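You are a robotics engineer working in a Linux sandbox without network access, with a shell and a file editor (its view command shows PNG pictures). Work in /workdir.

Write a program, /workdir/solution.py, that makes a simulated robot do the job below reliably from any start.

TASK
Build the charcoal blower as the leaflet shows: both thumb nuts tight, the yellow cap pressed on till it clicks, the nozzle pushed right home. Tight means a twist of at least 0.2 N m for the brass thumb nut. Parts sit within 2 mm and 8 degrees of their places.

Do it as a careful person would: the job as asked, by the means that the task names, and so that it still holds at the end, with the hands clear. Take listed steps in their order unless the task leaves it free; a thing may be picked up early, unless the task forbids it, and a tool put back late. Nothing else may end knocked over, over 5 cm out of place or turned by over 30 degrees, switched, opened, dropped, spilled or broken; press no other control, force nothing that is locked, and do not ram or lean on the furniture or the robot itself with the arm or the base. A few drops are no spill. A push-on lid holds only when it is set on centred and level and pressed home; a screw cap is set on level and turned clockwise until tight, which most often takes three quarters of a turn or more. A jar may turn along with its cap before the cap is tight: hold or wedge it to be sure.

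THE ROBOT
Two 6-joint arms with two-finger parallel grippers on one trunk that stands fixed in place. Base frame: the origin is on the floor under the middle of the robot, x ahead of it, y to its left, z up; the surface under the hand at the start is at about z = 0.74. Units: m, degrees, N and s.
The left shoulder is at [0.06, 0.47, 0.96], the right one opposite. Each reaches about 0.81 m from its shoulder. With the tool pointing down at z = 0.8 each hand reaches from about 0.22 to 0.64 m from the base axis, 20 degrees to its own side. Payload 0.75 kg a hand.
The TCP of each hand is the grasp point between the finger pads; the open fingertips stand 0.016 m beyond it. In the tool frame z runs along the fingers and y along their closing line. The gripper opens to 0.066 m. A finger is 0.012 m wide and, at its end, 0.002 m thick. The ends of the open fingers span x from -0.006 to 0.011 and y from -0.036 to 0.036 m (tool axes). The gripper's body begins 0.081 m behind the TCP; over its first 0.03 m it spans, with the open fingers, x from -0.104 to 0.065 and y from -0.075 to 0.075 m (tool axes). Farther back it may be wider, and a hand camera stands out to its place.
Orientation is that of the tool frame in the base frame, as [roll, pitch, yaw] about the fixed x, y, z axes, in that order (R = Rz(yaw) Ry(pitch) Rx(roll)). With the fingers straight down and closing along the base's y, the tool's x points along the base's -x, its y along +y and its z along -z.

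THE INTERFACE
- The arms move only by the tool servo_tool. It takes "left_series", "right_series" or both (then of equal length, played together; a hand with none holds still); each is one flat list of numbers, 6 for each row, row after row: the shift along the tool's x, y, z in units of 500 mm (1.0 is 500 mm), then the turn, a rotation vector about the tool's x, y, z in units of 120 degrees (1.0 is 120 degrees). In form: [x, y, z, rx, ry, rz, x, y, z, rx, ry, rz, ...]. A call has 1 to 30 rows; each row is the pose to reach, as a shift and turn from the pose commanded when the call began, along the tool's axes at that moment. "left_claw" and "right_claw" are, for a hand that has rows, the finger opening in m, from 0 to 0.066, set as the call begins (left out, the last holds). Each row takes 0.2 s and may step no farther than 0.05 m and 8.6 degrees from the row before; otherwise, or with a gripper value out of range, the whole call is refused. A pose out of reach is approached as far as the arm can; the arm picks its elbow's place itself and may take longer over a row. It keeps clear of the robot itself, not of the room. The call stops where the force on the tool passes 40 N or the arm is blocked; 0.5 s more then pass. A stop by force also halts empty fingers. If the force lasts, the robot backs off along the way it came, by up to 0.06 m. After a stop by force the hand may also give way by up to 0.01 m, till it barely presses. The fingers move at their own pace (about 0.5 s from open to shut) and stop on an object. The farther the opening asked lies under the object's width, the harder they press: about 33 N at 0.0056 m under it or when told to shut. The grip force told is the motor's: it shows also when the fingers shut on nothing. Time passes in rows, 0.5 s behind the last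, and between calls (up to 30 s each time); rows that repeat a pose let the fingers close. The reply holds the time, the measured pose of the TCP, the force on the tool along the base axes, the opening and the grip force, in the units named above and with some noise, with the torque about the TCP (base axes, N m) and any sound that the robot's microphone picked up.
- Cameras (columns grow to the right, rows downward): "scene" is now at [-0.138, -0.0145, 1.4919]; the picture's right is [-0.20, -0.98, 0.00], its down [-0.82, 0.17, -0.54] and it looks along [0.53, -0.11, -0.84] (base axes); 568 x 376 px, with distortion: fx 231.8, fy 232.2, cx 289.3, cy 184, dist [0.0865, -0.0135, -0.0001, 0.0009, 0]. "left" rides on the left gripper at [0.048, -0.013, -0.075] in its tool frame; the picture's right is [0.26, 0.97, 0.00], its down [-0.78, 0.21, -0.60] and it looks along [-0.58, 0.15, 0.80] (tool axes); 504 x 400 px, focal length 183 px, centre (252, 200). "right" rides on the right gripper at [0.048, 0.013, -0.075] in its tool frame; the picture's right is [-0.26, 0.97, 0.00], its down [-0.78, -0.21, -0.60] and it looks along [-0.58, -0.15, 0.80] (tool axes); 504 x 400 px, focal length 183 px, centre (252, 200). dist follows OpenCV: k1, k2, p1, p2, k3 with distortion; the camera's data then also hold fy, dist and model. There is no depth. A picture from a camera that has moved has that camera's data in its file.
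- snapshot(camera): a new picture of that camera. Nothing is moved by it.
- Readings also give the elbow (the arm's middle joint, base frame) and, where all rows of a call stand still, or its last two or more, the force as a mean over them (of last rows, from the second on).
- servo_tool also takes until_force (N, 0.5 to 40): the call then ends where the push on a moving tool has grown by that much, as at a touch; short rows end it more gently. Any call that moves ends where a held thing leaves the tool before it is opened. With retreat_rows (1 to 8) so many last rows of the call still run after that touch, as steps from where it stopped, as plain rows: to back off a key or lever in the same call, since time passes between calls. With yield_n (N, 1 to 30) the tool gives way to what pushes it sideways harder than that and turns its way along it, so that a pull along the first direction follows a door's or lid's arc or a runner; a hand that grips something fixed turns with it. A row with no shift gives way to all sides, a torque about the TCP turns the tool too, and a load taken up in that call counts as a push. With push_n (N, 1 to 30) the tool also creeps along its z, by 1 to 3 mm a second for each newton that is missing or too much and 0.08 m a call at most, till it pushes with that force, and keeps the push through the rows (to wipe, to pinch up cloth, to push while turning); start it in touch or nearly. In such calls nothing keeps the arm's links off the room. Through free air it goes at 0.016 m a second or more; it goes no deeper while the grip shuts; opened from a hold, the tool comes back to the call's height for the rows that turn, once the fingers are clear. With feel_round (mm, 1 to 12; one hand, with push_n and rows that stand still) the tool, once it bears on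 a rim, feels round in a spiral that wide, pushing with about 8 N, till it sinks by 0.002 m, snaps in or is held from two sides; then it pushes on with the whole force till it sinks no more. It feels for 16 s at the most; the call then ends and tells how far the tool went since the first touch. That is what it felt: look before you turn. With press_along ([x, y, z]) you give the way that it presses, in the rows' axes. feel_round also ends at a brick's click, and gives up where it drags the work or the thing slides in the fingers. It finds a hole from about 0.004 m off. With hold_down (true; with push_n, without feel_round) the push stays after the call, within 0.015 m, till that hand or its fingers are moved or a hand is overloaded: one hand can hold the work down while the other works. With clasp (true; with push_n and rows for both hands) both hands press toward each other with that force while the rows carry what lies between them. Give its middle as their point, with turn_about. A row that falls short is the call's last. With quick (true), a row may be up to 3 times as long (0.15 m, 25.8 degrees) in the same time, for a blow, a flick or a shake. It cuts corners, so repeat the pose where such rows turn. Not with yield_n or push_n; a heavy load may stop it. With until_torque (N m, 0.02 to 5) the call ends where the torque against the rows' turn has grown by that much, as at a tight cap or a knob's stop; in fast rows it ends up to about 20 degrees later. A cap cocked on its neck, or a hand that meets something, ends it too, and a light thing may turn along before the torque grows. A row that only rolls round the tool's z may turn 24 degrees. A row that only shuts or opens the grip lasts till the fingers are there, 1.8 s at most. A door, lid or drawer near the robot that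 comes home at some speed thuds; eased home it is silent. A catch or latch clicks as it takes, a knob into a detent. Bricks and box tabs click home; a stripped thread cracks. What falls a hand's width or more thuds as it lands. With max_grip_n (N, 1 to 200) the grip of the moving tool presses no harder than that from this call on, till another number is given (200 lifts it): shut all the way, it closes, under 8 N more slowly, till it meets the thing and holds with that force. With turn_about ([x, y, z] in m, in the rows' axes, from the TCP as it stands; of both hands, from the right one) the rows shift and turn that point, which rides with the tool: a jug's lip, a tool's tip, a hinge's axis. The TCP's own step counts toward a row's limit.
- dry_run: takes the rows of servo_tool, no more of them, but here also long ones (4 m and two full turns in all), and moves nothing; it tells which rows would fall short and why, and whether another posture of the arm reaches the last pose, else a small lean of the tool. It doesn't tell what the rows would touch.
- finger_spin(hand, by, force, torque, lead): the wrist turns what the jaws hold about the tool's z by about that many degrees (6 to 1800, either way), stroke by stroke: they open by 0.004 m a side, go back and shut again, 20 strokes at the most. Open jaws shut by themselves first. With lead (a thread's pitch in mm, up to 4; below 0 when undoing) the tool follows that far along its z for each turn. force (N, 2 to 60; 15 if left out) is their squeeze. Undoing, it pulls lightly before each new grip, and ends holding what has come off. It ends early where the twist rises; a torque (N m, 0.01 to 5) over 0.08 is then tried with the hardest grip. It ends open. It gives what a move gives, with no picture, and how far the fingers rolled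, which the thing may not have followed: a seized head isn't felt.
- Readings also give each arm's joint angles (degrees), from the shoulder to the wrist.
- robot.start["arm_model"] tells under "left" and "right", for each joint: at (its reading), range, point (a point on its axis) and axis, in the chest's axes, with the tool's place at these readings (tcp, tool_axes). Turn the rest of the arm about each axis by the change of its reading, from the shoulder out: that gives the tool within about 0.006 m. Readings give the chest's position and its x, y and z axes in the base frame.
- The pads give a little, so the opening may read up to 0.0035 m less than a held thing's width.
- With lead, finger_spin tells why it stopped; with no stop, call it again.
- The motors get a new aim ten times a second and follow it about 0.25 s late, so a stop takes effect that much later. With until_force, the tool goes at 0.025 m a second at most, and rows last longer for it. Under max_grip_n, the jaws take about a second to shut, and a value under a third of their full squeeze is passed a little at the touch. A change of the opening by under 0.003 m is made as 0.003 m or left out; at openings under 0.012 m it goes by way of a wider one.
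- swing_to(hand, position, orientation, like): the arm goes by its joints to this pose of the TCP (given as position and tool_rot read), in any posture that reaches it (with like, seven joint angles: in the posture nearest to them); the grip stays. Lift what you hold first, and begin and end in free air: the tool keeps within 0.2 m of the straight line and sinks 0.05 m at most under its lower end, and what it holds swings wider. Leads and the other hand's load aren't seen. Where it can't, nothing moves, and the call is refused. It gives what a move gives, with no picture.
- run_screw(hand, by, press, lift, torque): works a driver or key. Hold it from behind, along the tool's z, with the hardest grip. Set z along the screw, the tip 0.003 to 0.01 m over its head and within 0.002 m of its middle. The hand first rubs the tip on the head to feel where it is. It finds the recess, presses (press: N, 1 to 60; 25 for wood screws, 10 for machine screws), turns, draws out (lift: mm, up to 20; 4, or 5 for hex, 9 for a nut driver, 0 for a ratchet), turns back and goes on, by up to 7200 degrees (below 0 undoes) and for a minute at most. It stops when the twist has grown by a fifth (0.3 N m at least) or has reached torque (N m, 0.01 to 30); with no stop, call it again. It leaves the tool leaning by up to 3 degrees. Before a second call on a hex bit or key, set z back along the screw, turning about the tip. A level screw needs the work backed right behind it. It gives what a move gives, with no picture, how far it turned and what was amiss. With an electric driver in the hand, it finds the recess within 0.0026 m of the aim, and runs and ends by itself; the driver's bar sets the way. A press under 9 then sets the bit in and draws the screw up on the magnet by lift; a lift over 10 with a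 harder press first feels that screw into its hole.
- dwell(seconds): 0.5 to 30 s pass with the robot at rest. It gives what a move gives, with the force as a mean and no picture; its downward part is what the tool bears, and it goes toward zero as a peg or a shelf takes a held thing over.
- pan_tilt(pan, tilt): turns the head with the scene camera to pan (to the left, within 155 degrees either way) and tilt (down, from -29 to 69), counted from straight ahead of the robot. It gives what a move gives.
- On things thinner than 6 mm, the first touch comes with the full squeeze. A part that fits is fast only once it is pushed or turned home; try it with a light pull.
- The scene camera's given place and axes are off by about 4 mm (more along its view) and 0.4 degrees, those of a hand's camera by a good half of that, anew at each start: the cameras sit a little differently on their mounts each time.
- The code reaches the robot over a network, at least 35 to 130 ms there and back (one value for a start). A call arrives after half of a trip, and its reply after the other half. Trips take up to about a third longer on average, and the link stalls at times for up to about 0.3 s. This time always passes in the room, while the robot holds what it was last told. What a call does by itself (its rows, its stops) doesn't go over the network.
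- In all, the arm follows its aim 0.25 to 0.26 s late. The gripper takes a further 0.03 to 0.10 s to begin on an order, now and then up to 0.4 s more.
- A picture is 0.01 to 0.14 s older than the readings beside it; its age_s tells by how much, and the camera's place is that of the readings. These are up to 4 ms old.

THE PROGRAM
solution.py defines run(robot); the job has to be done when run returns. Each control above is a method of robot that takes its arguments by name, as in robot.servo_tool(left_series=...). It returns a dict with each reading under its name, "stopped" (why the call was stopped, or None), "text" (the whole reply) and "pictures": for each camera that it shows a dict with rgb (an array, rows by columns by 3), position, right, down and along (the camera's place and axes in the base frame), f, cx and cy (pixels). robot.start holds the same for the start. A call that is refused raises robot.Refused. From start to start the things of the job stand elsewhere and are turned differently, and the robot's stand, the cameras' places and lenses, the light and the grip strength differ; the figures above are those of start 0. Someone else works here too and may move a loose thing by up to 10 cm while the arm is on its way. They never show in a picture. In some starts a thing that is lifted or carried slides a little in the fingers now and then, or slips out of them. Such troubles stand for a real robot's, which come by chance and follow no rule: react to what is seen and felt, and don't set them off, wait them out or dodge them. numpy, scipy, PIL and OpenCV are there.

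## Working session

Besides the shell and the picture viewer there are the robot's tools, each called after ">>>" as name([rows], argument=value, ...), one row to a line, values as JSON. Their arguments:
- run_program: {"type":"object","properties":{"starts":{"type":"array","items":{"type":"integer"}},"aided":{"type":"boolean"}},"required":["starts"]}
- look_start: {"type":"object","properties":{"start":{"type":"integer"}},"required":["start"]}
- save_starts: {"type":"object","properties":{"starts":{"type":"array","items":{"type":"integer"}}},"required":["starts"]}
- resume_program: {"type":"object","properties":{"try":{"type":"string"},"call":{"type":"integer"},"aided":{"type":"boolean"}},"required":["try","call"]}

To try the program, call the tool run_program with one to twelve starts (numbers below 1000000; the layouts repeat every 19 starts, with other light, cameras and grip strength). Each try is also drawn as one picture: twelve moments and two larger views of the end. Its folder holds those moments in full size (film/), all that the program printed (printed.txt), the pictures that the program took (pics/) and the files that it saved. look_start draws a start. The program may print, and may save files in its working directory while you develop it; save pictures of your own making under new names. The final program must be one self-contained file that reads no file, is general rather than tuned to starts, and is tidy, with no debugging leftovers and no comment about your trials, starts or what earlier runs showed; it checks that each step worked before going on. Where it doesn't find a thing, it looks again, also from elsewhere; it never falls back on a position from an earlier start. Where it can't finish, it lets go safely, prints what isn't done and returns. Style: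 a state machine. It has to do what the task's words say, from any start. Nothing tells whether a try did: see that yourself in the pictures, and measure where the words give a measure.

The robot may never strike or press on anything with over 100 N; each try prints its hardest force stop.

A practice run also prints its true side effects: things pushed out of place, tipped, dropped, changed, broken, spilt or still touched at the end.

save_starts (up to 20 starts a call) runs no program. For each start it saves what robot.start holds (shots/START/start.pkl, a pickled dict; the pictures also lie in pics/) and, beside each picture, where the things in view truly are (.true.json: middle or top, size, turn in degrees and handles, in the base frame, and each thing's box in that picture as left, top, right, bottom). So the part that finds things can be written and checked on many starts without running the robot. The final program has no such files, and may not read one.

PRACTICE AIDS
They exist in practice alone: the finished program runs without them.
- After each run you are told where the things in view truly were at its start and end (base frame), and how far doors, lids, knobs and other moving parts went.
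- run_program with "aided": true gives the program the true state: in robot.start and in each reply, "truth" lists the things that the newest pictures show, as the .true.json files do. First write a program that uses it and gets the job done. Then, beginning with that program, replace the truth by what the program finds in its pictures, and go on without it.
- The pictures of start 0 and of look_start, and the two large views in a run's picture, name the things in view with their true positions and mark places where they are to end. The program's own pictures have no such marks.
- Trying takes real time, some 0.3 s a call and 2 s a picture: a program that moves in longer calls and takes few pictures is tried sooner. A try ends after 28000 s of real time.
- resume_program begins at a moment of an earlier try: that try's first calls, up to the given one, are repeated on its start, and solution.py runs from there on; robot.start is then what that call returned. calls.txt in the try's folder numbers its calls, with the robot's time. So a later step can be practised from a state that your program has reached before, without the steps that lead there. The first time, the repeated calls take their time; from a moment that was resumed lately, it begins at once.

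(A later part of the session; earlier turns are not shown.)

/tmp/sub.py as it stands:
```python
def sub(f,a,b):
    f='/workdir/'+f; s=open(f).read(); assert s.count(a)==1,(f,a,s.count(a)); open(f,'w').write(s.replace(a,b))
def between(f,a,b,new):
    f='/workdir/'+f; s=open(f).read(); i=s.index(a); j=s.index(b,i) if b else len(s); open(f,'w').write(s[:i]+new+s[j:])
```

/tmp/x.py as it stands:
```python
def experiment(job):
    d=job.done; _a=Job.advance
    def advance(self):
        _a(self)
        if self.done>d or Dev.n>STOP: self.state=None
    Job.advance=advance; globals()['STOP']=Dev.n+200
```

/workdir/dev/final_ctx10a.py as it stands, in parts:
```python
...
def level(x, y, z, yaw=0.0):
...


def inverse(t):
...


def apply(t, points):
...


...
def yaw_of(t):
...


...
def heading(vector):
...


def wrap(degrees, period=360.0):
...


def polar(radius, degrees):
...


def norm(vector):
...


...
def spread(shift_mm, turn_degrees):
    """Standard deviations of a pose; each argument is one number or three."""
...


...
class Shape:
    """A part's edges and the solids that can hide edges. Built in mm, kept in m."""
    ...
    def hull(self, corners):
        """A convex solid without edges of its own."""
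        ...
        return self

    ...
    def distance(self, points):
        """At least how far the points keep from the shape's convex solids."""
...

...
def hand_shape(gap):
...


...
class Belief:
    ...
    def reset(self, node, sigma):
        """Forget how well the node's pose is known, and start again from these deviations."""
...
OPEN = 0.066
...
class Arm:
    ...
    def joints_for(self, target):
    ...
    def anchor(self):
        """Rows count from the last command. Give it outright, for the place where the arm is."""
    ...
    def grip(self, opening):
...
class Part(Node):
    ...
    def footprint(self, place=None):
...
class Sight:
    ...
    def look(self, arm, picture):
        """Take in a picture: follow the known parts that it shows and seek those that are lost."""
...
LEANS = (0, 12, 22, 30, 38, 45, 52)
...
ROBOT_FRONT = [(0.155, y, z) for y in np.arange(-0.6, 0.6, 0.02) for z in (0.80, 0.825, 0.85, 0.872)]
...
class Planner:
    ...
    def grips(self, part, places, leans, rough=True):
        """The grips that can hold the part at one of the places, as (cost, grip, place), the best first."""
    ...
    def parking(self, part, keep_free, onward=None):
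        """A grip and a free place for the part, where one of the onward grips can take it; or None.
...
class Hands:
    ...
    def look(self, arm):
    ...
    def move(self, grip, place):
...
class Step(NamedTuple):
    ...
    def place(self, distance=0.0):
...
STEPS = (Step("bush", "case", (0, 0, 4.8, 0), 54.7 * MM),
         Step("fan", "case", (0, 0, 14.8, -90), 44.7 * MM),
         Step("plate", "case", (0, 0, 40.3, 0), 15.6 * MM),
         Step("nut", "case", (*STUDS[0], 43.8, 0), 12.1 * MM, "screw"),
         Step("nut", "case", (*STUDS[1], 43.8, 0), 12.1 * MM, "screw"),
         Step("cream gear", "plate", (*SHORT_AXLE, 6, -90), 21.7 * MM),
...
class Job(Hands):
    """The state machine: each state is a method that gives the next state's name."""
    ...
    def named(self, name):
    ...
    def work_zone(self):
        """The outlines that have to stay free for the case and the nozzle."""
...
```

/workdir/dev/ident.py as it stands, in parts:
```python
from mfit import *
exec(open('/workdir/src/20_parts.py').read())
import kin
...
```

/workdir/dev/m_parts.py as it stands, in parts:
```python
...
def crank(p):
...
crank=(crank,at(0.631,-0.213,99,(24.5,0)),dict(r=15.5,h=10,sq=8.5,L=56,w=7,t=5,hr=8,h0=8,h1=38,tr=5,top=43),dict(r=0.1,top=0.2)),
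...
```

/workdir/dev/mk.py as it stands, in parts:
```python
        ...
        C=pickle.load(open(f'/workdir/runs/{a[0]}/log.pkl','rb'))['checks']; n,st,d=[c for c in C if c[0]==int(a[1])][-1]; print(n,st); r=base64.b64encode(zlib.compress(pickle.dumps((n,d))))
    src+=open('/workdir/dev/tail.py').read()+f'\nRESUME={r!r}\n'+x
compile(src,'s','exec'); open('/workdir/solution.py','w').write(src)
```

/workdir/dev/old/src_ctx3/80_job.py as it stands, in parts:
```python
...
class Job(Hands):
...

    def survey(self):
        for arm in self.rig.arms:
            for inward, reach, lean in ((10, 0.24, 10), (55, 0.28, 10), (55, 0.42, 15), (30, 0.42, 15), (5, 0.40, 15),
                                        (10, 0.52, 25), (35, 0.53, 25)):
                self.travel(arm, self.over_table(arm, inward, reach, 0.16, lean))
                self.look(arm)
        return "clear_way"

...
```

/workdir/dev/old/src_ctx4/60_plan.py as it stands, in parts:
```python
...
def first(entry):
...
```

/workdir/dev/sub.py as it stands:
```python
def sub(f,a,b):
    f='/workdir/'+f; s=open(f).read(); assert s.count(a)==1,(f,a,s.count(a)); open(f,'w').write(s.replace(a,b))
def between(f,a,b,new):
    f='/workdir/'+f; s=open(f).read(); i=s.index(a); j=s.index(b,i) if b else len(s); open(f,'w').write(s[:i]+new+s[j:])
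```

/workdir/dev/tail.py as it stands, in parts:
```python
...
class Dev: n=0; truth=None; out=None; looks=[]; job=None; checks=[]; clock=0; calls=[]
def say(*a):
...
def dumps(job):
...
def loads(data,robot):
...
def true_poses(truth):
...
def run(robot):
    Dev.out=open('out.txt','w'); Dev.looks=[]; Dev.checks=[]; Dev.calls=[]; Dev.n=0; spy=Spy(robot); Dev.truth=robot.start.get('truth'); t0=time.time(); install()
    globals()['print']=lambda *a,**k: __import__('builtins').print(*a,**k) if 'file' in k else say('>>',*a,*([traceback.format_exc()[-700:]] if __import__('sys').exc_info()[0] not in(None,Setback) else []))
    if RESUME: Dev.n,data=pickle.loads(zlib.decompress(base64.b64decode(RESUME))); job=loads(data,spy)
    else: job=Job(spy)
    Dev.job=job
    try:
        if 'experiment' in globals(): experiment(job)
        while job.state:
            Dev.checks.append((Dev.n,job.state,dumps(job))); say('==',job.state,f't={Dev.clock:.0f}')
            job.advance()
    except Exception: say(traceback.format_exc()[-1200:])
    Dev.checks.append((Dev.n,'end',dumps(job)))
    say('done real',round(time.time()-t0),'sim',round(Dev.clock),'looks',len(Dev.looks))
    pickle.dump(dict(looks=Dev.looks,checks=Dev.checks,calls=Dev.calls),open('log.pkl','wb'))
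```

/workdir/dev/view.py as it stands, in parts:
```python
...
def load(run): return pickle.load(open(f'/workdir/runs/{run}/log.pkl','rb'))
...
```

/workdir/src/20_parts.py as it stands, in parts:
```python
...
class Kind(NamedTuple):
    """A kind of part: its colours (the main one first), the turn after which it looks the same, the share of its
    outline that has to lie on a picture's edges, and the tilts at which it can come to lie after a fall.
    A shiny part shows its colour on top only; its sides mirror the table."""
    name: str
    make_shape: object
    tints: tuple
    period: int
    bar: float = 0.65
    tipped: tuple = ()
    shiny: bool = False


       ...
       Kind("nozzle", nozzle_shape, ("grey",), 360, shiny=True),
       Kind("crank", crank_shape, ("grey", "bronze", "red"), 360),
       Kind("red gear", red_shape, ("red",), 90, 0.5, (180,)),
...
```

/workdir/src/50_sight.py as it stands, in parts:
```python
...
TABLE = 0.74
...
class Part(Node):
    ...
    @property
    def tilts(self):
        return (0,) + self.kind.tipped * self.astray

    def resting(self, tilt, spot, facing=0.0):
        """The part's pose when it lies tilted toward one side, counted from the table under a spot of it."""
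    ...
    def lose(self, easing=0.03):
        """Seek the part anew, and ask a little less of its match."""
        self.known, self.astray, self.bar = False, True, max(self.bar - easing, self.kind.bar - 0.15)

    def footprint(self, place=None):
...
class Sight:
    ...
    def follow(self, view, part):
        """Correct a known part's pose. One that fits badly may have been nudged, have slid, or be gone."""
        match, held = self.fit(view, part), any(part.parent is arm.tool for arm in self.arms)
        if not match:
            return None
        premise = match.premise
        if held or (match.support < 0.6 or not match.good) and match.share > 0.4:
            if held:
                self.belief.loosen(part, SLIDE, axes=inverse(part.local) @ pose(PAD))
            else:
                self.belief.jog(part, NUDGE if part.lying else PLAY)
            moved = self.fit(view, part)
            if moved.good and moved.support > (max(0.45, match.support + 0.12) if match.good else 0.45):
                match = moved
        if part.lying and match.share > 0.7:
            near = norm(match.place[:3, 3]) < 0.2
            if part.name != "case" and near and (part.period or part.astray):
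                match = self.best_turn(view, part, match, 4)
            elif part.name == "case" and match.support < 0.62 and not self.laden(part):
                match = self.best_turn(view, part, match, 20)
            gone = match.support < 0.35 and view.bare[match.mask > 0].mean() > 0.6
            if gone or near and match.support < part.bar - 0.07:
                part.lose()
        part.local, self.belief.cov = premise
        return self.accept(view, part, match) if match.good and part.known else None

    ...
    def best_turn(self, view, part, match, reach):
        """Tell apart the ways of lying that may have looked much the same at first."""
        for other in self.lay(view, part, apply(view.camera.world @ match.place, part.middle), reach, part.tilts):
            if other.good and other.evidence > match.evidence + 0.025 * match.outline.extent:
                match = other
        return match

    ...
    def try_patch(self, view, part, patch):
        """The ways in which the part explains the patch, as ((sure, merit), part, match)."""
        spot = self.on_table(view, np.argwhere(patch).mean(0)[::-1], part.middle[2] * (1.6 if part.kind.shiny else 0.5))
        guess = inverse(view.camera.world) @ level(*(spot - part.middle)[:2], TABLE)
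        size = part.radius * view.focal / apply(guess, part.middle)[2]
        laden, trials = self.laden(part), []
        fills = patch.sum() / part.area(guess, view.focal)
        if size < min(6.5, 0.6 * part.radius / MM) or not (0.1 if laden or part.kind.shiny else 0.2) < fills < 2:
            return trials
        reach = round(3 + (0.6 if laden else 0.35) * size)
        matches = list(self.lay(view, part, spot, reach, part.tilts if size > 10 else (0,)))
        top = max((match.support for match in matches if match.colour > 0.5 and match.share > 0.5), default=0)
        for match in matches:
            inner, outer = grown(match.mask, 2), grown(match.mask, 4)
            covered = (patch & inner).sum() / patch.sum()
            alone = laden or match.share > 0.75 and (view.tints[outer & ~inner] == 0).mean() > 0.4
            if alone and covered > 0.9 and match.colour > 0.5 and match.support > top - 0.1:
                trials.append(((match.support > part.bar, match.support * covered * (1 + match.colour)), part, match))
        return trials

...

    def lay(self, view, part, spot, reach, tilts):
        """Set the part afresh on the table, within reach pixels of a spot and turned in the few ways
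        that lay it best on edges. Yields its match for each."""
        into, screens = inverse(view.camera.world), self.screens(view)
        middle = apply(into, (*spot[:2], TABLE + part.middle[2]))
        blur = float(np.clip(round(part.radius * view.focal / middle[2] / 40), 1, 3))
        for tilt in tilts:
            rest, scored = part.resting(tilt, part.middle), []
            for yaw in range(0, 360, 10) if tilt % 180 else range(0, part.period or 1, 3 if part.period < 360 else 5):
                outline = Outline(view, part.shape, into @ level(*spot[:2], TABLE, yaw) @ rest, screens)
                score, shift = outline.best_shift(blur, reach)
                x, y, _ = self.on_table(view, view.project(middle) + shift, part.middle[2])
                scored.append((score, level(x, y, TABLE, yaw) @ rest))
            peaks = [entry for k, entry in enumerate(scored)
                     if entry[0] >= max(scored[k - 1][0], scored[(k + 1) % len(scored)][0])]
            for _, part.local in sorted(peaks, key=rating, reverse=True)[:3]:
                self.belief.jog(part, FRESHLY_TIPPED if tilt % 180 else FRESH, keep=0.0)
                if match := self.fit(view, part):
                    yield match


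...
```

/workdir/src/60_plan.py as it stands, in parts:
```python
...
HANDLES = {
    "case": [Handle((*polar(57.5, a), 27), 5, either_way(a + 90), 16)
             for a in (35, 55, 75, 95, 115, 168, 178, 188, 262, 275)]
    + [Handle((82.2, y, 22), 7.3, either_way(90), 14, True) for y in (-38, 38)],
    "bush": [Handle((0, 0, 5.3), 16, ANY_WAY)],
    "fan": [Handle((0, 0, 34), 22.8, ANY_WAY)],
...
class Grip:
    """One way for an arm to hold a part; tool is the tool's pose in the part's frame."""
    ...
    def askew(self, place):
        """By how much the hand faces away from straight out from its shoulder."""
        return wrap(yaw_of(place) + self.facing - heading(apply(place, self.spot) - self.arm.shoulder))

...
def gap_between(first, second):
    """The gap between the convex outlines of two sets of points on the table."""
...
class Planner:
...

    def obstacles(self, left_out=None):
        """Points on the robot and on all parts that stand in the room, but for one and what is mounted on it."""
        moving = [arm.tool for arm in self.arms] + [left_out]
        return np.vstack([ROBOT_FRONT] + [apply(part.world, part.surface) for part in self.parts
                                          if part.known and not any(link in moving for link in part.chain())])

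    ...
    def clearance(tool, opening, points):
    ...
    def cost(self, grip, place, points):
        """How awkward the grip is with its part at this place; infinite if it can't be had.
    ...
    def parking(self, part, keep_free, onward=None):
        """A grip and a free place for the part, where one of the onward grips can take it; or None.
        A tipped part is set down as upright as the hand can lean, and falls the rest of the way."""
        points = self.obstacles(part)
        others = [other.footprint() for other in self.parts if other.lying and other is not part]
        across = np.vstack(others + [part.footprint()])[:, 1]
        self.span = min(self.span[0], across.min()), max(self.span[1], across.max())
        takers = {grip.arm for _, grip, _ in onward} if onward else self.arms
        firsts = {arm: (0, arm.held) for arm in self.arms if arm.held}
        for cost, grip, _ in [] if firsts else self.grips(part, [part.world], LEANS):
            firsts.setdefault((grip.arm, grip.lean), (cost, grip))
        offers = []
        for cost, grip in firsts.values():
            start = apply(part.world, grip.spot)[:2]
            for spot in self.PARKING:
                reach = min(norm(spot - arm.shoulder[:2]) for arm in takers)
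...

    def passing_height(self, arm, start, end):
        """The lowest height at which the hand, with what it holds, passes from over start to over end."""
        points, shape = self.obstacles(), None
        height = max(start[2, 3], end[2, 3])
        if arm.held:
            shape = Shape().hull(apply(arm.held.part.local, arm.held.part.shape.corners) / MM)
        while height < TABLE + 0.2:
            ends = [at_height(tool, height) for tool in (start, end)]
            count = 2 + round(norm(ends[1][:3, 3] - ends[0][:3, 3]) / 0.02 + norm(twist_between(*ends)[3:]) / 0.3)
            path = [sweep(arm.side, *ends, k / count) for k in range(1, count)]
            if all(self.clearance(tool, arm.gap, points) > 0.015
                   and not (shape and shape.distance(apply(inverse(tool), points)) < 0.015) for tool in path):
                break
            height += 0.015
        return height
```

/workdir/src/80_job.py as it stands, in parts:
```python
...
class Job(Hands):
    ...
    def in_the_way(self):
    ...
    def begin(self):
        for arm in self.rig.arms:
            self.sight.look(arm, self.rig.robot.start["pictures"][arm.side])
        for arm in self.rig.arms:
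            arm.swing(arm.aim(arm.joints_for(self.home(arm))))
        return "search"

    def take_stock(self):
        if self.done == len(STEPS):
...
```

```bash
cd /workdir && PYTHONPATH=/tmp python3 - <<'E'
from sub import sub
sub('src/20_parts.py','''    outline that has to lie on a picture's edges, and the tilts at which it can come to lie after a fall.
    A shiny part shows its colour on top only; its sides mirror the table."""''','''    outline that has to lie on a picture's edges, the tilts at which it can come to lie after a fall, and the sides
    that it tips to. A shiny part shows its colour on top only; its sides mirror the table."""''')
sub('src/20_parts.py','''    tipped: tuple = ()
''','''    tipped: tuple = ()
    sides: tuple = (0,)
''')
sub('src/20_parts.py','''("grey", "bronze", "red"), 360),''','''("grey", "bronze", "red"), 360, tipped=(90,), sides=(-83, 83)),''')
sub('src/50_sight.py','''    def tilts(self):
        return (0,) + self.kind.tipped * self.astray
''','''    def postures(self):
        """The ways in which the part may lie, as (tilt, facing); upright comes first."""
        return [(0, 0), *itertools.product(self.kind.tipped * self.astray, self.kind.sides)]
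''')
sub('src/50_sight.py','''        """Seek the part anew, and ask a little less of its match."""
        self.known, self.astray, self.bar = False, True, max(self.bar - easing, self.kind.bar - 0.15)
''','''        """Seek the part anew, and ask so much less of its match."""
        self.known, self.astray = False, True
        self.bar = np.clip(self.bar - easing, self.kind.bar - 0.15, self.kind.bar)
''')
sub('src/50_sight.py','''                part.lose()
        part.local''','''                part.lose(easing=-0.03 if gone else 0.03)
        part.local''')
sub('src/50_sight.py','''        for other in self.lay(view, part, apply(view.camera.world @ match.place, part.middle), reach, part.tilts):''','''        for other in self.lay(view, part, apply(view.camera.world @ match.place, part.middle), reach, part.postures):''')
sub('src/50_sight.py','''part.tilts if size > 10 else (0,)))''','''part.postures if size > 10 else part.postures[:1]))''')
sub('src/50_sight.py','''reach, tilts):''','''reach, postures):''')
sub('src/50_sight.py','''        for tilt in tilts:
            rest, scored = part.resting(tilt, part.middle), []''','''        for tilt, facing in postures:
            rest, scored = part.resting(tilt, part.middle, facing), []''')
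sub('src/60_plan.py','''            if all(self.clearance(tool, arm.gap, points) > 0.015
                   and not (shape and shape.distance(apply(inverse(tool), points)) < 0.015) for tool in path):
                break''','''            if all(self.passes(tool, arm.gap, load, points) for tool in path):
                break''')
sub('src/60_plan.py','''        points, shape = self.obstacles(), None''','''        points, load = self.obstacles(), None''')
sub('src/60_plan.py','''            shape = Shape().hull(apply(arm.held''','''            load = Shape().hull(apply(arm.held''')
sub('src/60_plan.py','''    def passing_height(self''','''    def passes(self, tool, gap, load, points):
        """Whether the hand and its load, if it has one, keep well clear of the points and the table."""
        if load and (load.distance(apply(inverse(tool), points)) < 0.015
                     or apply(tool, load.corners)[:, 2].min() < TABLE + 0.008):
            return False
        return self.clearance(tool, gap, points) > 0.015

    def passing_height(self''')
sub('dev/tail.py','''    else: job=Job(spy)''','''    else:
        if 'prepare' in globals(): prepare(spy)
        job=Job(spy)''')
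E
grep -n "tilts" src/*.py dev/*.py | head; grep -n "crank has\|snapshot" runs/059_start254/calls.txt | sed -n '255,262p'; python3 - <<'E'
import cv2,glob,numpy as np,re,json
fs=sorted(glob.glob('/workdir/runs/059_start254/pics/*.png'),key=lambda f:int(re.findall(r'/(\d+)_',f)[-1]))
sn=[l.split()[0] for l in open('/workdir/runs/059_start254/calls.txt') if 'snapshot' in l]
for f,n in list(zip(fs[-110:],sn[-110:]))[:30]:
    j=json.load(open(f[:-3]+'json')); print(n,f.split('/')[-1][:-4],np.round(j['position'],2).tolist(),end='; ')
E
```

```text
src/20_parts.py:113:    outline that has to lie on a picture's edges, the tilts at which it can come to lie after a fall, and the sides
dev/final_ctx10a.py:364:    outline that has to lie on a picture's edges, and the tilts at which it can come to lie after a fall.
dev/final_ctx10a.py:963:    def tilts(self):
dev/final_ctx10a.py:1139:        for other in self.lay(view, part, apply(view.camera.world @ match.place, part.middle), reach, part.tilts):
dev/final_ctx10a.py:1175:        matches = list(self.lay(view, part, spot, reach, part.tilts if size > 10 else (0,)))
dev/final_ctx10a.py:1222:    def lay(self, view, part, spot, reach, tilts):
dev/final_ctx10a.py:1228:        for tilt in tilts:
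dev/tmp.py:8:        def lay(view,part,spot,reach,tilts):
dev/tmp.py:9:            ms=list(_lay(view,part,spot,reach,tilts))
1131:1131 1728.2 s snapshot
1134:1134 1731.9 s snapshot
1142:1142 1743.8 s snapshot
1144:1144 1750.2 s snapshot
1146:1146 1754.1 s snapshot
1148:1148 1761.7 s snapshot
1151:1151 1766.1 s snapshot
1153:1153 1770.0 s snapshot
1051 1115_right [0.31, -0.02, 0.91]; 1059 1123_right [0.31, -0.02, 0.91]; 1067 1131_right [0.31, -0.02, 0.91]; 1069 1134_right [0.31, -0.02, 0.9]; 1072 1137_right [0.31, -0.02, 0.88]; 1075 1140_right [0.3, -0.02, 0.93]; 1077 1142_right [0.63, -0.32, 0.91]; 1082 1147_right [0.63, -0.31, 0.87]; 1089 1154_right [0.33, -0.03, 0.96]; 1091 1156_right [0.33, -0.03, 0.94]; 1102 1167_right [0.33, -0.03, 0.93]; 1107 1172_right [0.33, -0.03, 0.93]; 1117 1182_right [0.33, -0.03, 0.93]; 1119 1184_right [0.33, -0.03, 0.93]; 1121 1186_right [0.33, -0.03, 0.92]; 1126 1191_right [0.33, -0.03, 0.9]; 1129 1194_right [0.33, -0.03, 0.95]; 1131 1197_right [0.51, -0.3, 0.9]; 1134 1200_right [0.51, -0.3, 0.86]; 1142 1208_right [0.5, -0.27, 1.01]; 1144 1210_right [0.46, -0.25, 0.96]; 1146 1212_right [0.36, -0.28, 0.96]; 1148 1214_right [0.5, -0.21, 1.02]; 1151 1217_right [0.5, -0.21, 1.01]; 1153 1219_right [0.52, -0.22, 0.95]; 1155 1221_right [0.42, -0.2, 0.95]; 1157 1223_right [0.36, -0.28, 0.96]; 1159 1225_right [0.49, -0.38, 0.95]; 1161 1227_right [0.39, -0.43, 0.96]; 1163 1229_right [0.25, -0.18, 0.96]; 
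```

```bash
cd /workdir && cat > dev/x_fresh.py <<'E'
DONE=7
def prepare(spy):
    r=spy.dwell(seconds=0.5); pics={s:spy.snapshot(camera=s)['pictures'][s] for s in('left','right')}
    spy.start={**r,'pictures':pics}; spy.snapshot(camera='scene')
def fresh(job):
    TP=true_poses(Dev.truth); T={k:t for k,t,_ in TP}; B=job.belief
    job.case.local=T['plate']@inverse(STEPS[2].place()); job.case.known=True; B.reset(job.case,spread(np.array([3,3,0.2]),np.array([0.2,0.2,2])))
    used=[]
    for st in STEPS[:DONE]:
        p=[p for p in job.named(st.part) if p not in used][0]; used.append(p); p.parent=job.named(st.base)[0]; p.local=st.place(); p.known=True; B.reset(p,spread(0.5,np.array([1,1,4])))
    for p in job.parts[1:]:
        if p not in used:
            p.local=level(*T[p.name][:2,3],TABLE,yaw_of(T[p.name])); p.known=True; B.reset(p,spread(np.array([3,3,0.2]),np.array([0.2,0.2,2])))
    job.sight.width=np.array([-0.525,0.49]); job.sight.oriented={a.camera for a in job.rig.arms}; job.done=DONE
    for a in job.rig.arms: a.anchor(); a.grip(OPEN); job.look(a)
    job.state='take_stock'
E
cat dev/x_fresh.py > /tmp/x.py; cat >> /tmp/x.py <<'E'
def experiment(job):
    fresh(job); job.named('crank')[0].lose(easing=0)
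    d=job.done; _a=Job.advance
    def advance(self):
        _a(self)
        if self.done>d or Dev.n>STOP: self.state=None
    Job.advance=advance; globals()['STOP']=Dev.n+150
E
python3 dev/mk.py -x /tmp/x.py
```

```text
(no output)
```

>>> resume_program(try="059_start254", call=1142, aided=true)

```text
start 254: the program ran to its end; ended at 1863 s after 74 calls; force stops 0; side effects: none; picture: runs/060_start254/film.png
truly, at the start (base frame, m): bronze bush middle [0.425, 0.067, 0.745], turned -165.0 degrees; fan wheel middle [0.322, 0.206, 0.761], turned 29.0 degrees; blower side plate middle [0.675, 0.372, 0.765], turned -135.0 degrees; cream double gear middle [0.354, -0.021, 0.75], turned -170.0 degrees; red crank gear middle [0.643, -0.354, 0.75], turned -146.0 degrees; blower crank middle [0.515, -0.274, 0.761], turned -35.0 degrees; blower nozzle middle [0.507, -0.19, 0.757], turned 173.0 degrees; brass thumb nut middle [0.475, 0.155, 0.747], turned 39.0 degrees; brass thumb nut middle [0.534, 0.156, 0.747], turned -28.0 degrees; yellow crank cap middle [0.413, -0.133, 0.747], turned -131.0 degrees; blue blower case middle [0.587, 0.005, 0.77], turned -90.0 degrees
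truly, at the end (base frame, m): fan wheel middle [0.302, -0.001, 0.776], turned -11.0 degrees; blower side plate middle [0.297, -0.009, 0.805], turned -83.0 degrees; cream double gear middle [0.298, 0.033, 0.797], turned -83.0 degrees; red crank gear middle [0.333, 0.017, 0.809], turned 8.0 degrees; blower crank middle [0.336, -0.008, 0.829], turned -82.0 degrees; blower nozzle middle [0.507, -0.19, 0.757], turned 173.0 degrees; brass thumb nut middle [0.347, -0.057, 0.792], turned 2.0 degrees; brass thumb nut middle [0.238, 0.032, 0.791], turned -61.0 degrees; yellow crank cap middle [0.413, -0.133, 0.747], turned -131.0 degrees; blue blower case middle [0.312, -0.025, 0.77], turned -82.0 degrees; blue faucet lever middle [0.478, 0.552, 0.746], turned -140.0 degrees; blue gland nut middle [0.46, 0.64, 0.748], turned -90.0 degrees; brass spindle middle [0.57, 0.56, 0.766], turned -90.0 degrees; black seat ring middle [0.55, 0.63, 0.745], turned -90.0 degrees
```

```bash
cd /workdir && cut -c1-170 runs/060_start254/out.txt | head -60; python3 - <<'E'
import cv2,numpy as np,pickle
L=pickle.load(open('/workdir/runs/060_start254/log.pkl','rb'))['looks']
ims=[cv2.imdecode(l['pic']['rgb'],1)[...,::-1] for l in L[2:8]]
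cv2.imwrite('/workdir/viz/b.png',cv2.resize(np.vstack([np.hstack(ims[:3]),np.hstack(ims[3:])]),None,fx=0.75,fy=0.75,interpolation=cv2.INTER_AREA))
E
```

```text
[1] dwell 
[7]  look 0 l | 
[10]  look 1 r | 
[10] == take_stock t=1752
[10] == search t=1752
[12]  look 2 r +crank | crank:-18,8,24,-89d,t88
[12] == take_stock t=1758
[12] == fetch t=1758
[12] take crank right lean -60 askew 41 rough [ 0.46 -0.33]
[14]  look 3 r | nozzl:1,-1,-0,-0d crank:-18,8,24,-83d,t88
[18]  look 4 r | nozzl:1,-1,-0,-0d crank:-18,8,24,-80d,t88
[21]   gap 16.5 of 18.0
[25]  look 5 r | crank:5,-2,4,-0d,t10
[30]  look 6 r | crank:1,-0,0,-0d
[30] == take_stock t=1799
[30] == fetch t=1799
[30] take crank right lean 0 askew 24  [ 0.45 -0.27]
[32]  look 7 r | nozzl:1,-1,-0,-0d crank:1,-0,0,-0d
[35]  look 8 r | nozzl:1,-1,-0,-0d crank:2,-0,0,-0d
[39]   gap 30.4 of 31.8
[40] == line_up t=1815
[42]  look 9 r | case:-1,0,-0,-1d plate:-0,0,-0,-0d fan:0,0,-1,0d crank:-0,1,1,0d,t1 red g:-1,1,-0,0d cream:-0,0,0,0d nut:0,0,-0 nut:-0,0,-1
[44]  look 10 r | case:-1,0,-0,-0d plate:0,0,-0,-0d fan:-0,0,-1,1d crank:0,0,0,-0d red g:-1,1,-0,-0d cream:-0,0,0,0d nut:0,0,-1 nut:-0,0,-1
[53]  look 11 r | case:-1,0,-0,-1d plate:0,0,-0,-0d fan:-0,0,-1,1d crank:-0,0,0,-0d red g:-0,0,-0,-0d cream:-0,0,0,0d nut:0,0,-1 nut:-0,-0,-1
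[54]  look 12 r | case:-1,0,-0,-1d plate:0,-0,-0,-0d fan:0,0,-1,0d crank:-0,0,-0,-0d red g:-0,0,-0,-0d cream:-0,-0,0,0d nut:0,0,-1 nut:-0,-0,-1
[54]   off [-0.1 -0.1 15.7] yaw -0.1 tilt 0.4
[54] == enter t=1832
[56]  look 13 r | case:-0,0,-0,-1d plate:0,-0,-0,-0d fan:-0,0,-1,0d crank:0,0,-0,-0d red g:-0,0,-0,-0d cream:-0,-0,0,0d nut:0,0,-1 nut:-0,-0,-1
[57]   off [ 1.6 -0.7 11.9] yaw -0.1 tilt 0.2
[57] == line_up t=1840
[59]  look 14 r | case:-0,1,-0,-1d plate:0,0,-0,-0d fan:0,0,-1,0d crank:0,1,0,0d,t1 red g:-0,1,-0,-0d cream:-0,0,0,0d nut:0,1,-1 nut:0,0,-1
[61]  look 15 r | case:-0,1,-0,-1d plate:0,0,-0,-0d fan:0,0,-1,0d crank:0,1,0,0d,t1 red g:-0,1,-0,-0d cream:-0,0,0,0d nut:0,0,-1 nut:0,0,-1
[66]  look 16 r | case:-0,1,-0,-1d plate:0,0,-0,-0d fan:0,0,-1,0d crank:0,0,-0,-0d red g:-0,0,-0,-0d cream:-0,0,0,0d nut:0,0,-1 nut:0,0,-1
[67]  look 17 r | case:-0,1,-0,-1d plate:0,0,-0,-0d fan:0,0,-1,0d crank:0,0,-0,-0d red g:-0,0,-0,-0d cream:-0,0,0,0d nut:0,0,-1 nut:0,0,-1
[67]   off [-0.2  0.4 16. ] yaw -0.2 tilt 0.6
[67] == enter t=1850
[69]  look 18 r | case:-0,1,-0,-0d plate:0,0,-0,-0d fan:0,0,-1,0d crank:1,1,0,-0d,t1 red g:-0,0,-0,-0d cream:-0,0,0,0d nut:0,0,-1 nut:0,0,-1
[69]   off [0.7 0.3 2.6] yaw -0.1 tilt 0.9
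[69] == slide_on t=1855
[71]  look 19 r | case:-0,1,-0,-0d plate:0,0,-0,-0d fan:0,0,-0,0d crank:1,0,0,-0d red g:-0,0,-0,-0d cream:-0,0,0,0d nut:0,0,-1 nut:0,0,-0
[72]   off [ 0. -0.  0.] yaw -0.1 tilt 0.6
[72] == check t=1861
[74]  look 20 r | case:-0,0,-0,-1d plate:0,-0,0,-0d fan:0,-0,-0,0d crank:0,1,1,0d,t1 red g:-0,0,-0,-0d,t1 cream:-0,-0,0,0d nut:0,0,-1 nut:0,-0,-0
[74]   off [ 0.2 -0.1 -0.2] yaw 0.2 tilt 1.2
[74] done real 120 sim 1863 looks 21
```

View /workdir/viz/b.png

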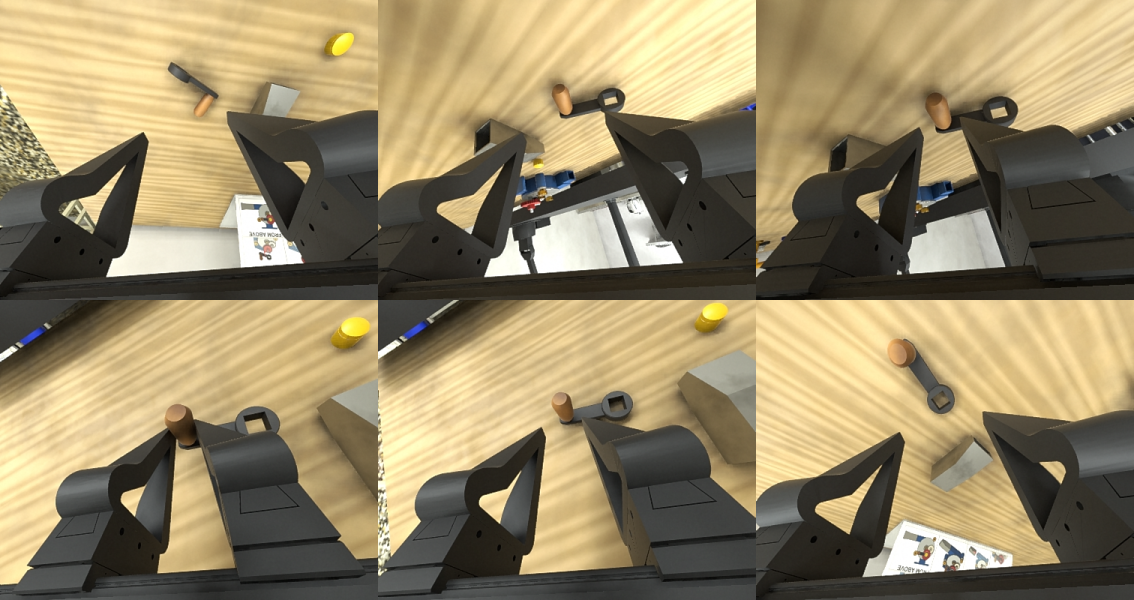

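```bash
cd /workdir && PYTHONPATH=/tmp python3 - <<'E'
from sub import sub
sub('src/60_plan.py','''        return wrap(yaw_of(place) + self.facing - heading(apply(place, self.spot) - self.arm.shoulder))''','''        return wrap(yaw_of(place @ level(0, 0, 0, self.facing)) - heading(apply(place, self.spot) - self.arm.shoulder))''')
E
cat dev/x_fresh.py > /tmp/x.py; cat >> /tmp/x.py <<'E'
def experiment(job):
    fresh(job); crank=job.named('crank')[0]; crank.lose(easing=0); rng=np.random.default_rng(1); P=job.planner
    def right():
        job.state='take_stock'; job.effort=3
        while job.state and job.effort<25 and not(job.state=='take_stock' and crank.known and not crank.tipped):
            Dev.checks.append((Dev.n,job.state,dumps(job))); say('==',job.state); job.advance()
        say('RIGHTED' if crank.known and not crank.tipped else 'FAILED',job.effort); return crank.known and not crank.tipped
    for k in range(10):
        if not right(): break
        pts=P.obstacles(crank); others=[o.footprint() for o in job.parts if o.lying and o is not crank]+job.work_zone()
        G=[Grip(a,crank,HANDLES['crank'][1],f,l) for a in job.rig.arms for f in(90,-90) for l in(-52,-45,-30,30,45,52)]
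        G=[(P.cost(g,crank.world,pts),g) for g in G]; G=[e for e in G if e[0]<math.inf]; plan=None
        for t in range(300):
            place=level(rng.uniform(0.27,0.58),rng.uniform(-0.42,0.3),TABLE,rng.uniform(0,360))@crank.resting(90,crank.middle,rng.choice([-83,83]))
            if min(gap_between(crank.footprint(place),o) for o in others)<0.02 or not G: continue
            c,g=min(((c+P.cost(g,place,pts),g) for c,g in G),key=rating)
            if c<math.inf: plan=g,place; break
        if not plan: say('no plan',len(G)); break
        say('TIP',place[:3,3].round(2),round(heading(place[:3,0])),round(heading(place[:3,2])))
        try: job.move(*plan)
        except Setback as e: say('tip setback',e); job.state='recover'; job.advance()
    job.state=None
E
python3 dev/mk.py -x /tmp/x.py
```

```text
(no output)
```

>>> resume_program(try="059_start254", call=1142, aided=true)

```text
start 254: the program ran to its end; ended at 2410 s after 380 calls; force stops 0; side effects: none; picture: runs/061_start254/film.png
truly, at the start (base frame, m): bronze bush middle [0.425, 0.067, 0.745], turned -165.0 degrees; fan wheel middle [0.322, 0.206, 0.761], turned 29.0 degrees; blower side plate middle [0.675, 0.372, 0.765], turned -135.0 degrees; cream double gear middle [0.354, -0.021, 0.75], turned -170.0 degrees; red crank gear middle [0.643, -0.354, 0.75], turned -146.0 degrees; blower crank middle [0.515, -0.274, 0.761], turned -35.0 degrees; blower nozzle middle [0.507, -0.19, 0.757], turned 173.0 degrees; brass thumb nut middle [0.475, 0.155, 0.747], turned 39.0 degrees; brass thumb nut middle [0.534, 0.156, 0.747], turned -28.0 degrees; yellow crank cap middle [0.413, -0.133, 0.747], turned -131.0 degrees; blue blower case middle [0.587, 0.005,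 0.77], turned -90.0 degrees
truly, at the end (base frame, m): fan wheel middle [0.302, -0.001, 0.776], turned -11.0 degrees; blower side plate middle [0.297, -0.009, 0.805], turned -83.0 degrees; cream double gear middle [0.298, 0.033, 0.797], turned -83.0 degrees; red crank gear middle [0.333, 0.017, 0.809], turned 8.0 degrees; blower crank middle [0.391, -0.248, 0.753], turned 19.0 degrees; blower nozzle middle [0.507, -0.19, 0.757], turned 173.0 degrees; brass thumb nut middle [0.347, -0.057, 0.792], turned 2.0 degrees; brass thumb nut middle [0.238, 0.032, 0.791], turned -61.0 degrees; yellow crank cap middle [0.413, -0.133, 0.747], turned -131.0 degrees; blue faucet lever middle [0.478, 0.552, 0.746], turned -140.0 degrees; blue blower case middle [0.312, -0.025, 0.77], turned -82.0 degrees; blue gland nut middle [0.46, 0.64, 0.748], turned -90.0 degrees; brass spindle middle [0.57, 0.56, 0.766], turned -90.0 degrees; black seat ring middle [0.55, 0.63, 0.745], turned -90.0 degrees
```

```bash
cd /workdir && grep -E "TIP|RIGHTED|FAILED|>>|take |setback|no plan|== search|[+-]crank|heard|thud" runs/061_start254/out.txt | cut -c1-120 | sed 's/|.*crank:/| /'
```

```text
[10] == search
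[12]  look 2 r +crank | -16,9,24,-88d,t88
[12] take crank right lean 60 askew -50 rough [ 0.46 -0.33]
[30] RIGHTED 7
[30] TIP [ 0.53 -0.34  0.76] -56 -146
[30] take crank right lean -45 askew -115 rough [ 0.57 -0.28]
[47]  look 10 r +crank | 20,13,24,-82d,t88
[47] take crank right lean -60 askew 27 rough [ 0.54 -0.34]
[63] RIGHTED 5
[63] TIP [ 0.52 -0.43  0.76] 168 78
[63] take crank right lean -45 askew -1 rough [ 0.4  -0.35]
[81] == search
[83]  look 19 r +crank | -3,-21,24,-108d,t88
[83] take crank right lean -45 askew -114 rough [ 0.52 -0.43]
[109] RIGHTED 7
[109] TIP [ 0.26 -0.35  0.76] -6 -96
[109] take crank right lean -45 askew -18 rough [ 0.44 -0.34]
[126]  look 27 r +crank | 3,20,23,-80d,t88
[126] take crank right lean -45 askew 64 rough [ 0.26 -0.35]
[142] RIGHTED 5
[142] TIP [ 0.44 -0.38  0.76] 32 -58
[142] take crank right lean -45 askew 0 rough [ 0.33 -0.33]
[159]  look 35 r +crank | -9,18,23,-80d,t88
[159] take crank right lean -45 askew 109 rough [ 0.44 -0.38]
[180] RIGHTED 5
[180] TIP [ 0.51 -0.3   0.76] -63 -153
[180] take crank right lean -45 askew 0 rough [ 0.41 -0.31]
[196]  look 43 r +crank | 21,11,24,-82d,t88
[196] take crank right lean -75 askew 15 rough [ 0.51 -0.3 ]
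[211]  look 47 r +crank | 2,0,0,0d
[211] RIGHTED 5
[211] TIP [ 0.6  -0.3   0.76] -132 138
[211] take crank right lean -45 askew 1 rough [ 0.4  -0.32]
[232] == search
[234]  look 52 r +crank | 17,-13,24,-74d,t88
[234] take crank right lean -75 askew -59 rough [ 0.6 -0.3]
[252]  look 56 r +crank | 2,1,0,1d
[252] RIGHTED 7
[252] TIP [ 0.31 -0.29  0.76] 33 -57
[252] take crank right lean -45 askew -1 rough [ 0.41 -0.33]
[270]  look 60 r +crank | -9,16,24,-79d,t88
[270] take crank right lean -45 askew 90 rough [ 0.31 -0.29]
[287] RIGHTED 5
[287] TIP [ 0.26 -0.37  0.76] 39 -51
[287] take crank right lean -45 askew 3 rough [ 0.35 -0.31]
[307]  look 68 r +crank | -11,15,24,-80d,t88
[307] take crank right lean -45 askew 104 rough [ 0.26 -0.37]
[325] RIGHTED 5
[325] TIP [ 0.58 -0.23  0.76] -92 178
[325] take crank right lean -45 askew 1 rough [ 0.33 -0.31]
[342]  look 76 r +crank | 24,1,24,-81d,t88
[342] take crank right lean -75 askew -21 rough [ 0.58 -0.23]
[361] == search
[363]  look 81 r +crank | 2,0,0,0d
[363] RIGHTED 7
[363] TIP [ 0.36 -0.24  0.76] 20 -70
[363] take crank right lean -45 askew -2 rough [ 0.41 -0.32]
[380]  look 85 r +crank | -6,20,24,-80d,t88
```

```bash
cd /workdir/dev && sed -n 1,25p show.py | cut -c1-200; cat > t_crank.py <<'E'
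from show import *
import time
D=pickle.load(open('/workdir/runs/060_start254/log.pkl','rb'))
job=loads([c for c in D['checks'] if c[1]=='fetch'][0][2],None); crank=job.named('crank')[0]; P=job.planner; rng=np.random.default_rng(0)
others=[o.footprint() for o in job.parts if o.lying and o is not crank]; n=0;bad=0;t0=time.time()
while n<80:
    place=level(rng.uniform(0.22,0.62),rng.uniform(-0.42,0.35),TABLE,rng.uniform(0,360))@crank.resting(90,crank.middle,rng.choice([-83,83]))
    room=min(gap_between(crank.footprint(place),o) for o in others)
    if room<0.01: continue
    n+=1; crank.local=place; plan=P.parking(crank,job.work_zone())
    if not plan:
        bad+=1; G=P.grips(crank,[place],LEANS); h=apply(place,(.0552,0,.02)); arm=min(job.rig.arms,key=lambda a:norm(a.shoulder-h))
        print('none',h[:2].round(2),'room',round(room*1000),'handle vs bearing',round(wrap(heading(place[:3,2])-heading(h-arm.shoulder))),'grips',len(G),sorted({g.lean for _,g,_ in G}))
print(n,bad,(time.time()-t0)/n)
E
python3 t_crank.py
```

```text
"""show.py RUN look... : re-run looks offline and draw the outlines"""
from lib import *
import glob
import builtins
_t=open('/workdir/dev/tail.py').read(); _run=run; exec(_t); 
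def get(runname):
    return pickle.load(open(f'/workdir/runs/{runname}/log.pkl','rb'))
def redo(l,do=True):
    job=loads(l['job'],None); pic=dict(l['pic']); pic['rgb']=cv2.imdecode(pic['rgb'],1); arm=[a for a in job.rig.arms if a.side==l['side']][0]
    v=job.sight.look(arm,pic) if do else None
    return job,arm,pic,v
def draw(job,arm,v,focus=None,r=70,z=3,label='',dots=True):
    outs=[]
    for p in job.parts:
        if p.known and dots:
            pl=inverse(arm.camera.world)@p.world
            if pl[2,3]>0.02: outs.append(Outline(v,p.shape,pl,job.sight.screens(v,p)).search(1.5))
    c=np.array([252,200.]) if focus is None else v.project(apply(inverse(arm.camera.world),focus))
    return overlay(v,outs,c,r,z,label)
if __name__=='__main__':
    a=sys.argv[1:]; opt=dict(x.split('=') for x in a if '=' in x); a=[x for x in a if '=' not in x]; L=get(a[0])['looks']; ims=[]
    for i in a[1:]:
        job,arm,pic,v=redo(L[int(i)]); f=opt.get('f'); r=float(opt.get('r',90))
        print(i,*[f'{p.name}:s{p.match.support:.2f},c{p.match.colour:.2f},h{p.match.share:.2f},u{p.match.surprise:.1f}' for p in job.parts if p.match and norm(p.centre-arm.pose[:3,3])<0.13])
        if f=='all': ims.append(draw(job,arm,v,None,252,1,i,opt.get('d','1')=='1')[52:452]); continue
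none [ 0.54 -0.01] room 90 handle vs bearing -150 grips 3 [-60, -45]
none [0.24 0.13] room 53 handle vs bearing 168 grips 3 [-90, -75]
none [ 0.62 -0.11] room 24 handle vs bearing -77 grips 1 [-90]
none [ 0.22 -0.14] room 18 handle vs bearing 173 grips 1 [-90]
none [ 0.57 -0.13] room 34 handle vs bearing -178 grips 4 [-75, -60]
none [ 0.63 -0.12] room 32 handle vs bearing -53 grips 0 []
none [ 0.22 -0.43] room 255 handle vs bearing 111 grips 1 [-90]
80 7 5.279579183459282
```

```bash
cd /workdir && PYTHONPATH=/tmp python3 - <<'E'
from sub import sub
sub('src/60_plan.py','''        across = np.vstack(others + [part.footprint()])[:, 1]
        self.span = min(self.span[0], across.min()), max(self.span[1], across.max())
''','')
sub('src/60_plan.py','''    def obstacles(self, left_out=None):''','''    def survey(self):
        """Parts are only put down within the stretch of the table where the kit has been seen to lie."""
        across = [y for part in self.parts if part.lying for y in part.footprint()[:, 1]] + list(self.span)
        self.span = min(across), max(across)

    def obstacles(self, left_out=None):''')
sub('src/80_job.py','''            return "search"
        if self.in_the_way():''','''            return "search"
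        self.planner.survey()
        if self.in_the_way():''')
E
python3 dev/mk.py; cd dev; sed -i 's/^others=/P.span=(-0.4,0.4); others=/' t_crank.py; python3 t_crank.py
```

```text
none [0.24 0.13] room 53 handle vs bearing 168 grips 3 [-90, -75]
none [ 0.62 -0.11] room 24 handle vs bearing -77 grips 1 [-90]
none [ 0.22 -0.14] room 18 handle vs bearing 173 grips 1 [-90]
none [ 0.57 -0.13] room 34 handle vs bearing -178 grips 4 [-75, -60]
none [ 0.63 -0.12] room 32 handle vs bearing -53 grips 0 []
none [ 0.22 -0.43] room 255 handle vs bearing 111 grips 1 [-90]
80 6 6.664985463023186
```

```bash
cd /workdir/dev && cat > t_crank2.py <<'E'
from show import *
D=pickle.load(open('/workdir/runs/060_start254/log.pkl','rb'))
job=loads([c for c in D['checks'] if c[1]=='fetch'][0][2],None); crank=job.named('crank')[0]; P=job.planner
arm=job.rig.arms[1]
for lean in(-90,-60,-45):
  g=Grip(arm,crank,HANDLES['crank'][1]._replace(rough=True),90,lean)
  for steep in(-50,-40,-30):
    tilt=lean-max(lean,steep); row=[]
    for reach in(0.31,0.4,0.48):
      for askew in(0,40,80,110,-80,-110):
        spot=arm.shoulder[:2]+polar(reach,20); place=level(*spot,TABLE,20+askew-90)@crank.resting(tilt,g.spot,90); tool=place@g.tool
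        q=arm.joints_for(tool); low=apply(tool,hand_shape(g.opening).corners)[:,2].min()-TABLE; c=P.cost(g,place,np.array(ROBOT_FRONT))
        row.append('%.0f'%c if c<1e9 else 'L' if low<-0.0015 else 'j')
      row.append('|')
    print(lean,steep,tilt,*row,round(low*1000))
E
python3 t_crank2.py
```

```text
-90 -50 -40 8 8 9 j 9 10 | j 8 9 10 9 10 | j j 9 10 9 10 | 3
-90 -40 -50 8 8 9 j 9 10 | 8 8 9 10 9 10 | j j 9 10 9 10 | 20
-90 -30 -60 8 8 8 10 8 10 | 8 8 9 10 9 10 | j 8 9 10 9 10 | 19
-60 -50 -10 6 6 7 j 7 8 | j 6 7 8 7 8 | j j 7 8 7 8 | 0
-60 -40 -20 6 6 7 j 7 8 | 6 6 7 8 7 8 | j j 7 8 7 8 | 19
-60 -30 -30 6 6 6 8 6 8 | 6 6 7 8 7 8 | j 6 7 8 7 8 | 21
-45 -50 0 5 5 6 j 6 7 | j 5 6 7 6 7 | j j 6 7 6 7 | 9
-45 -40 -5 5 5 6 j 6 7 | 5 5 6 7 6 7 | j j 6 7 6 7 | 17
-45 -30 -15 5 5 5 7 5 7 | 5 5 6 7 6 7 | j 5 6 7 6 7 | 19
```

```bash
cd /workdir/dev && cat > t_crank2.py <<'E'
from show import *
D=pickle.load(open('/workdir/runs/060_start254/log.pkl','rb'))
job=loads([c for c in D['checks'] if c[1]=='fetch'][0][2],None); crank=job.named('crank')[0]; P=job.planner; rng=np.random.default_rng(0); P.span=(-0.4,0.4)
others=[o.footprint() for o in job.parts if o.lying and o is not crank]; n=0
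while n<80:
    place=level(rng.uniform(0.22,0.62),rng.uniform(-0.42,0.35),TABLE,rng.uniform(0,360))@crank.resting(90,crank.middle,rng.choice([-83,83]))
    if min(gap_between(crank.footprint(place),o) for o in others)<0.01: continue
    n+=1; crank.local=place; h=apply(place,(.0552,0,.02))
    if min(norm(h[:2]-x) for x in((.24,.13),(.62,-.11),(.22,-.14),(.57,-.13),(.22,-.43)))<0.008:
        print(h[:2].round(2),[(round(c,1),g.arm.side[0],g.facing,g.lean,round(g.width*1000)) for c,g,_ in P.grips(crank,[place],LEANS)])
E
python3 t_crank2.py
```

```text
[0.24 0.13] [(np.float64(8.1), 'l', 105, -90, 18), (np.float64(10.3), 'l', 120, -90, 18), (np.float64(11.9), 'l', 105, -75, 18)]
[ 0.62 -0.11] [(np.float64(10.9), 'r', 120, -90, 18)]
[ 0.22 -0.14] [(np.float64(9.4), 'r', 240, -90, 18)]
[ 0.57 -0.13] [(np.float64(7.0), 'r', 105, -60, 18), (np.float64(7.0), 'r', 105, -75, 18), (np.float64(7.0), 'r', 90, -75, 18), (np.float64(8.1), 'r', 90, -60, 18)]
[ 0.22 -0.43] [(np.float64(10.0), 'r', 120, -90, 18)]
```

```bash
cd /workdir && python3 dev/mk.py
```

```text
(no output)
```

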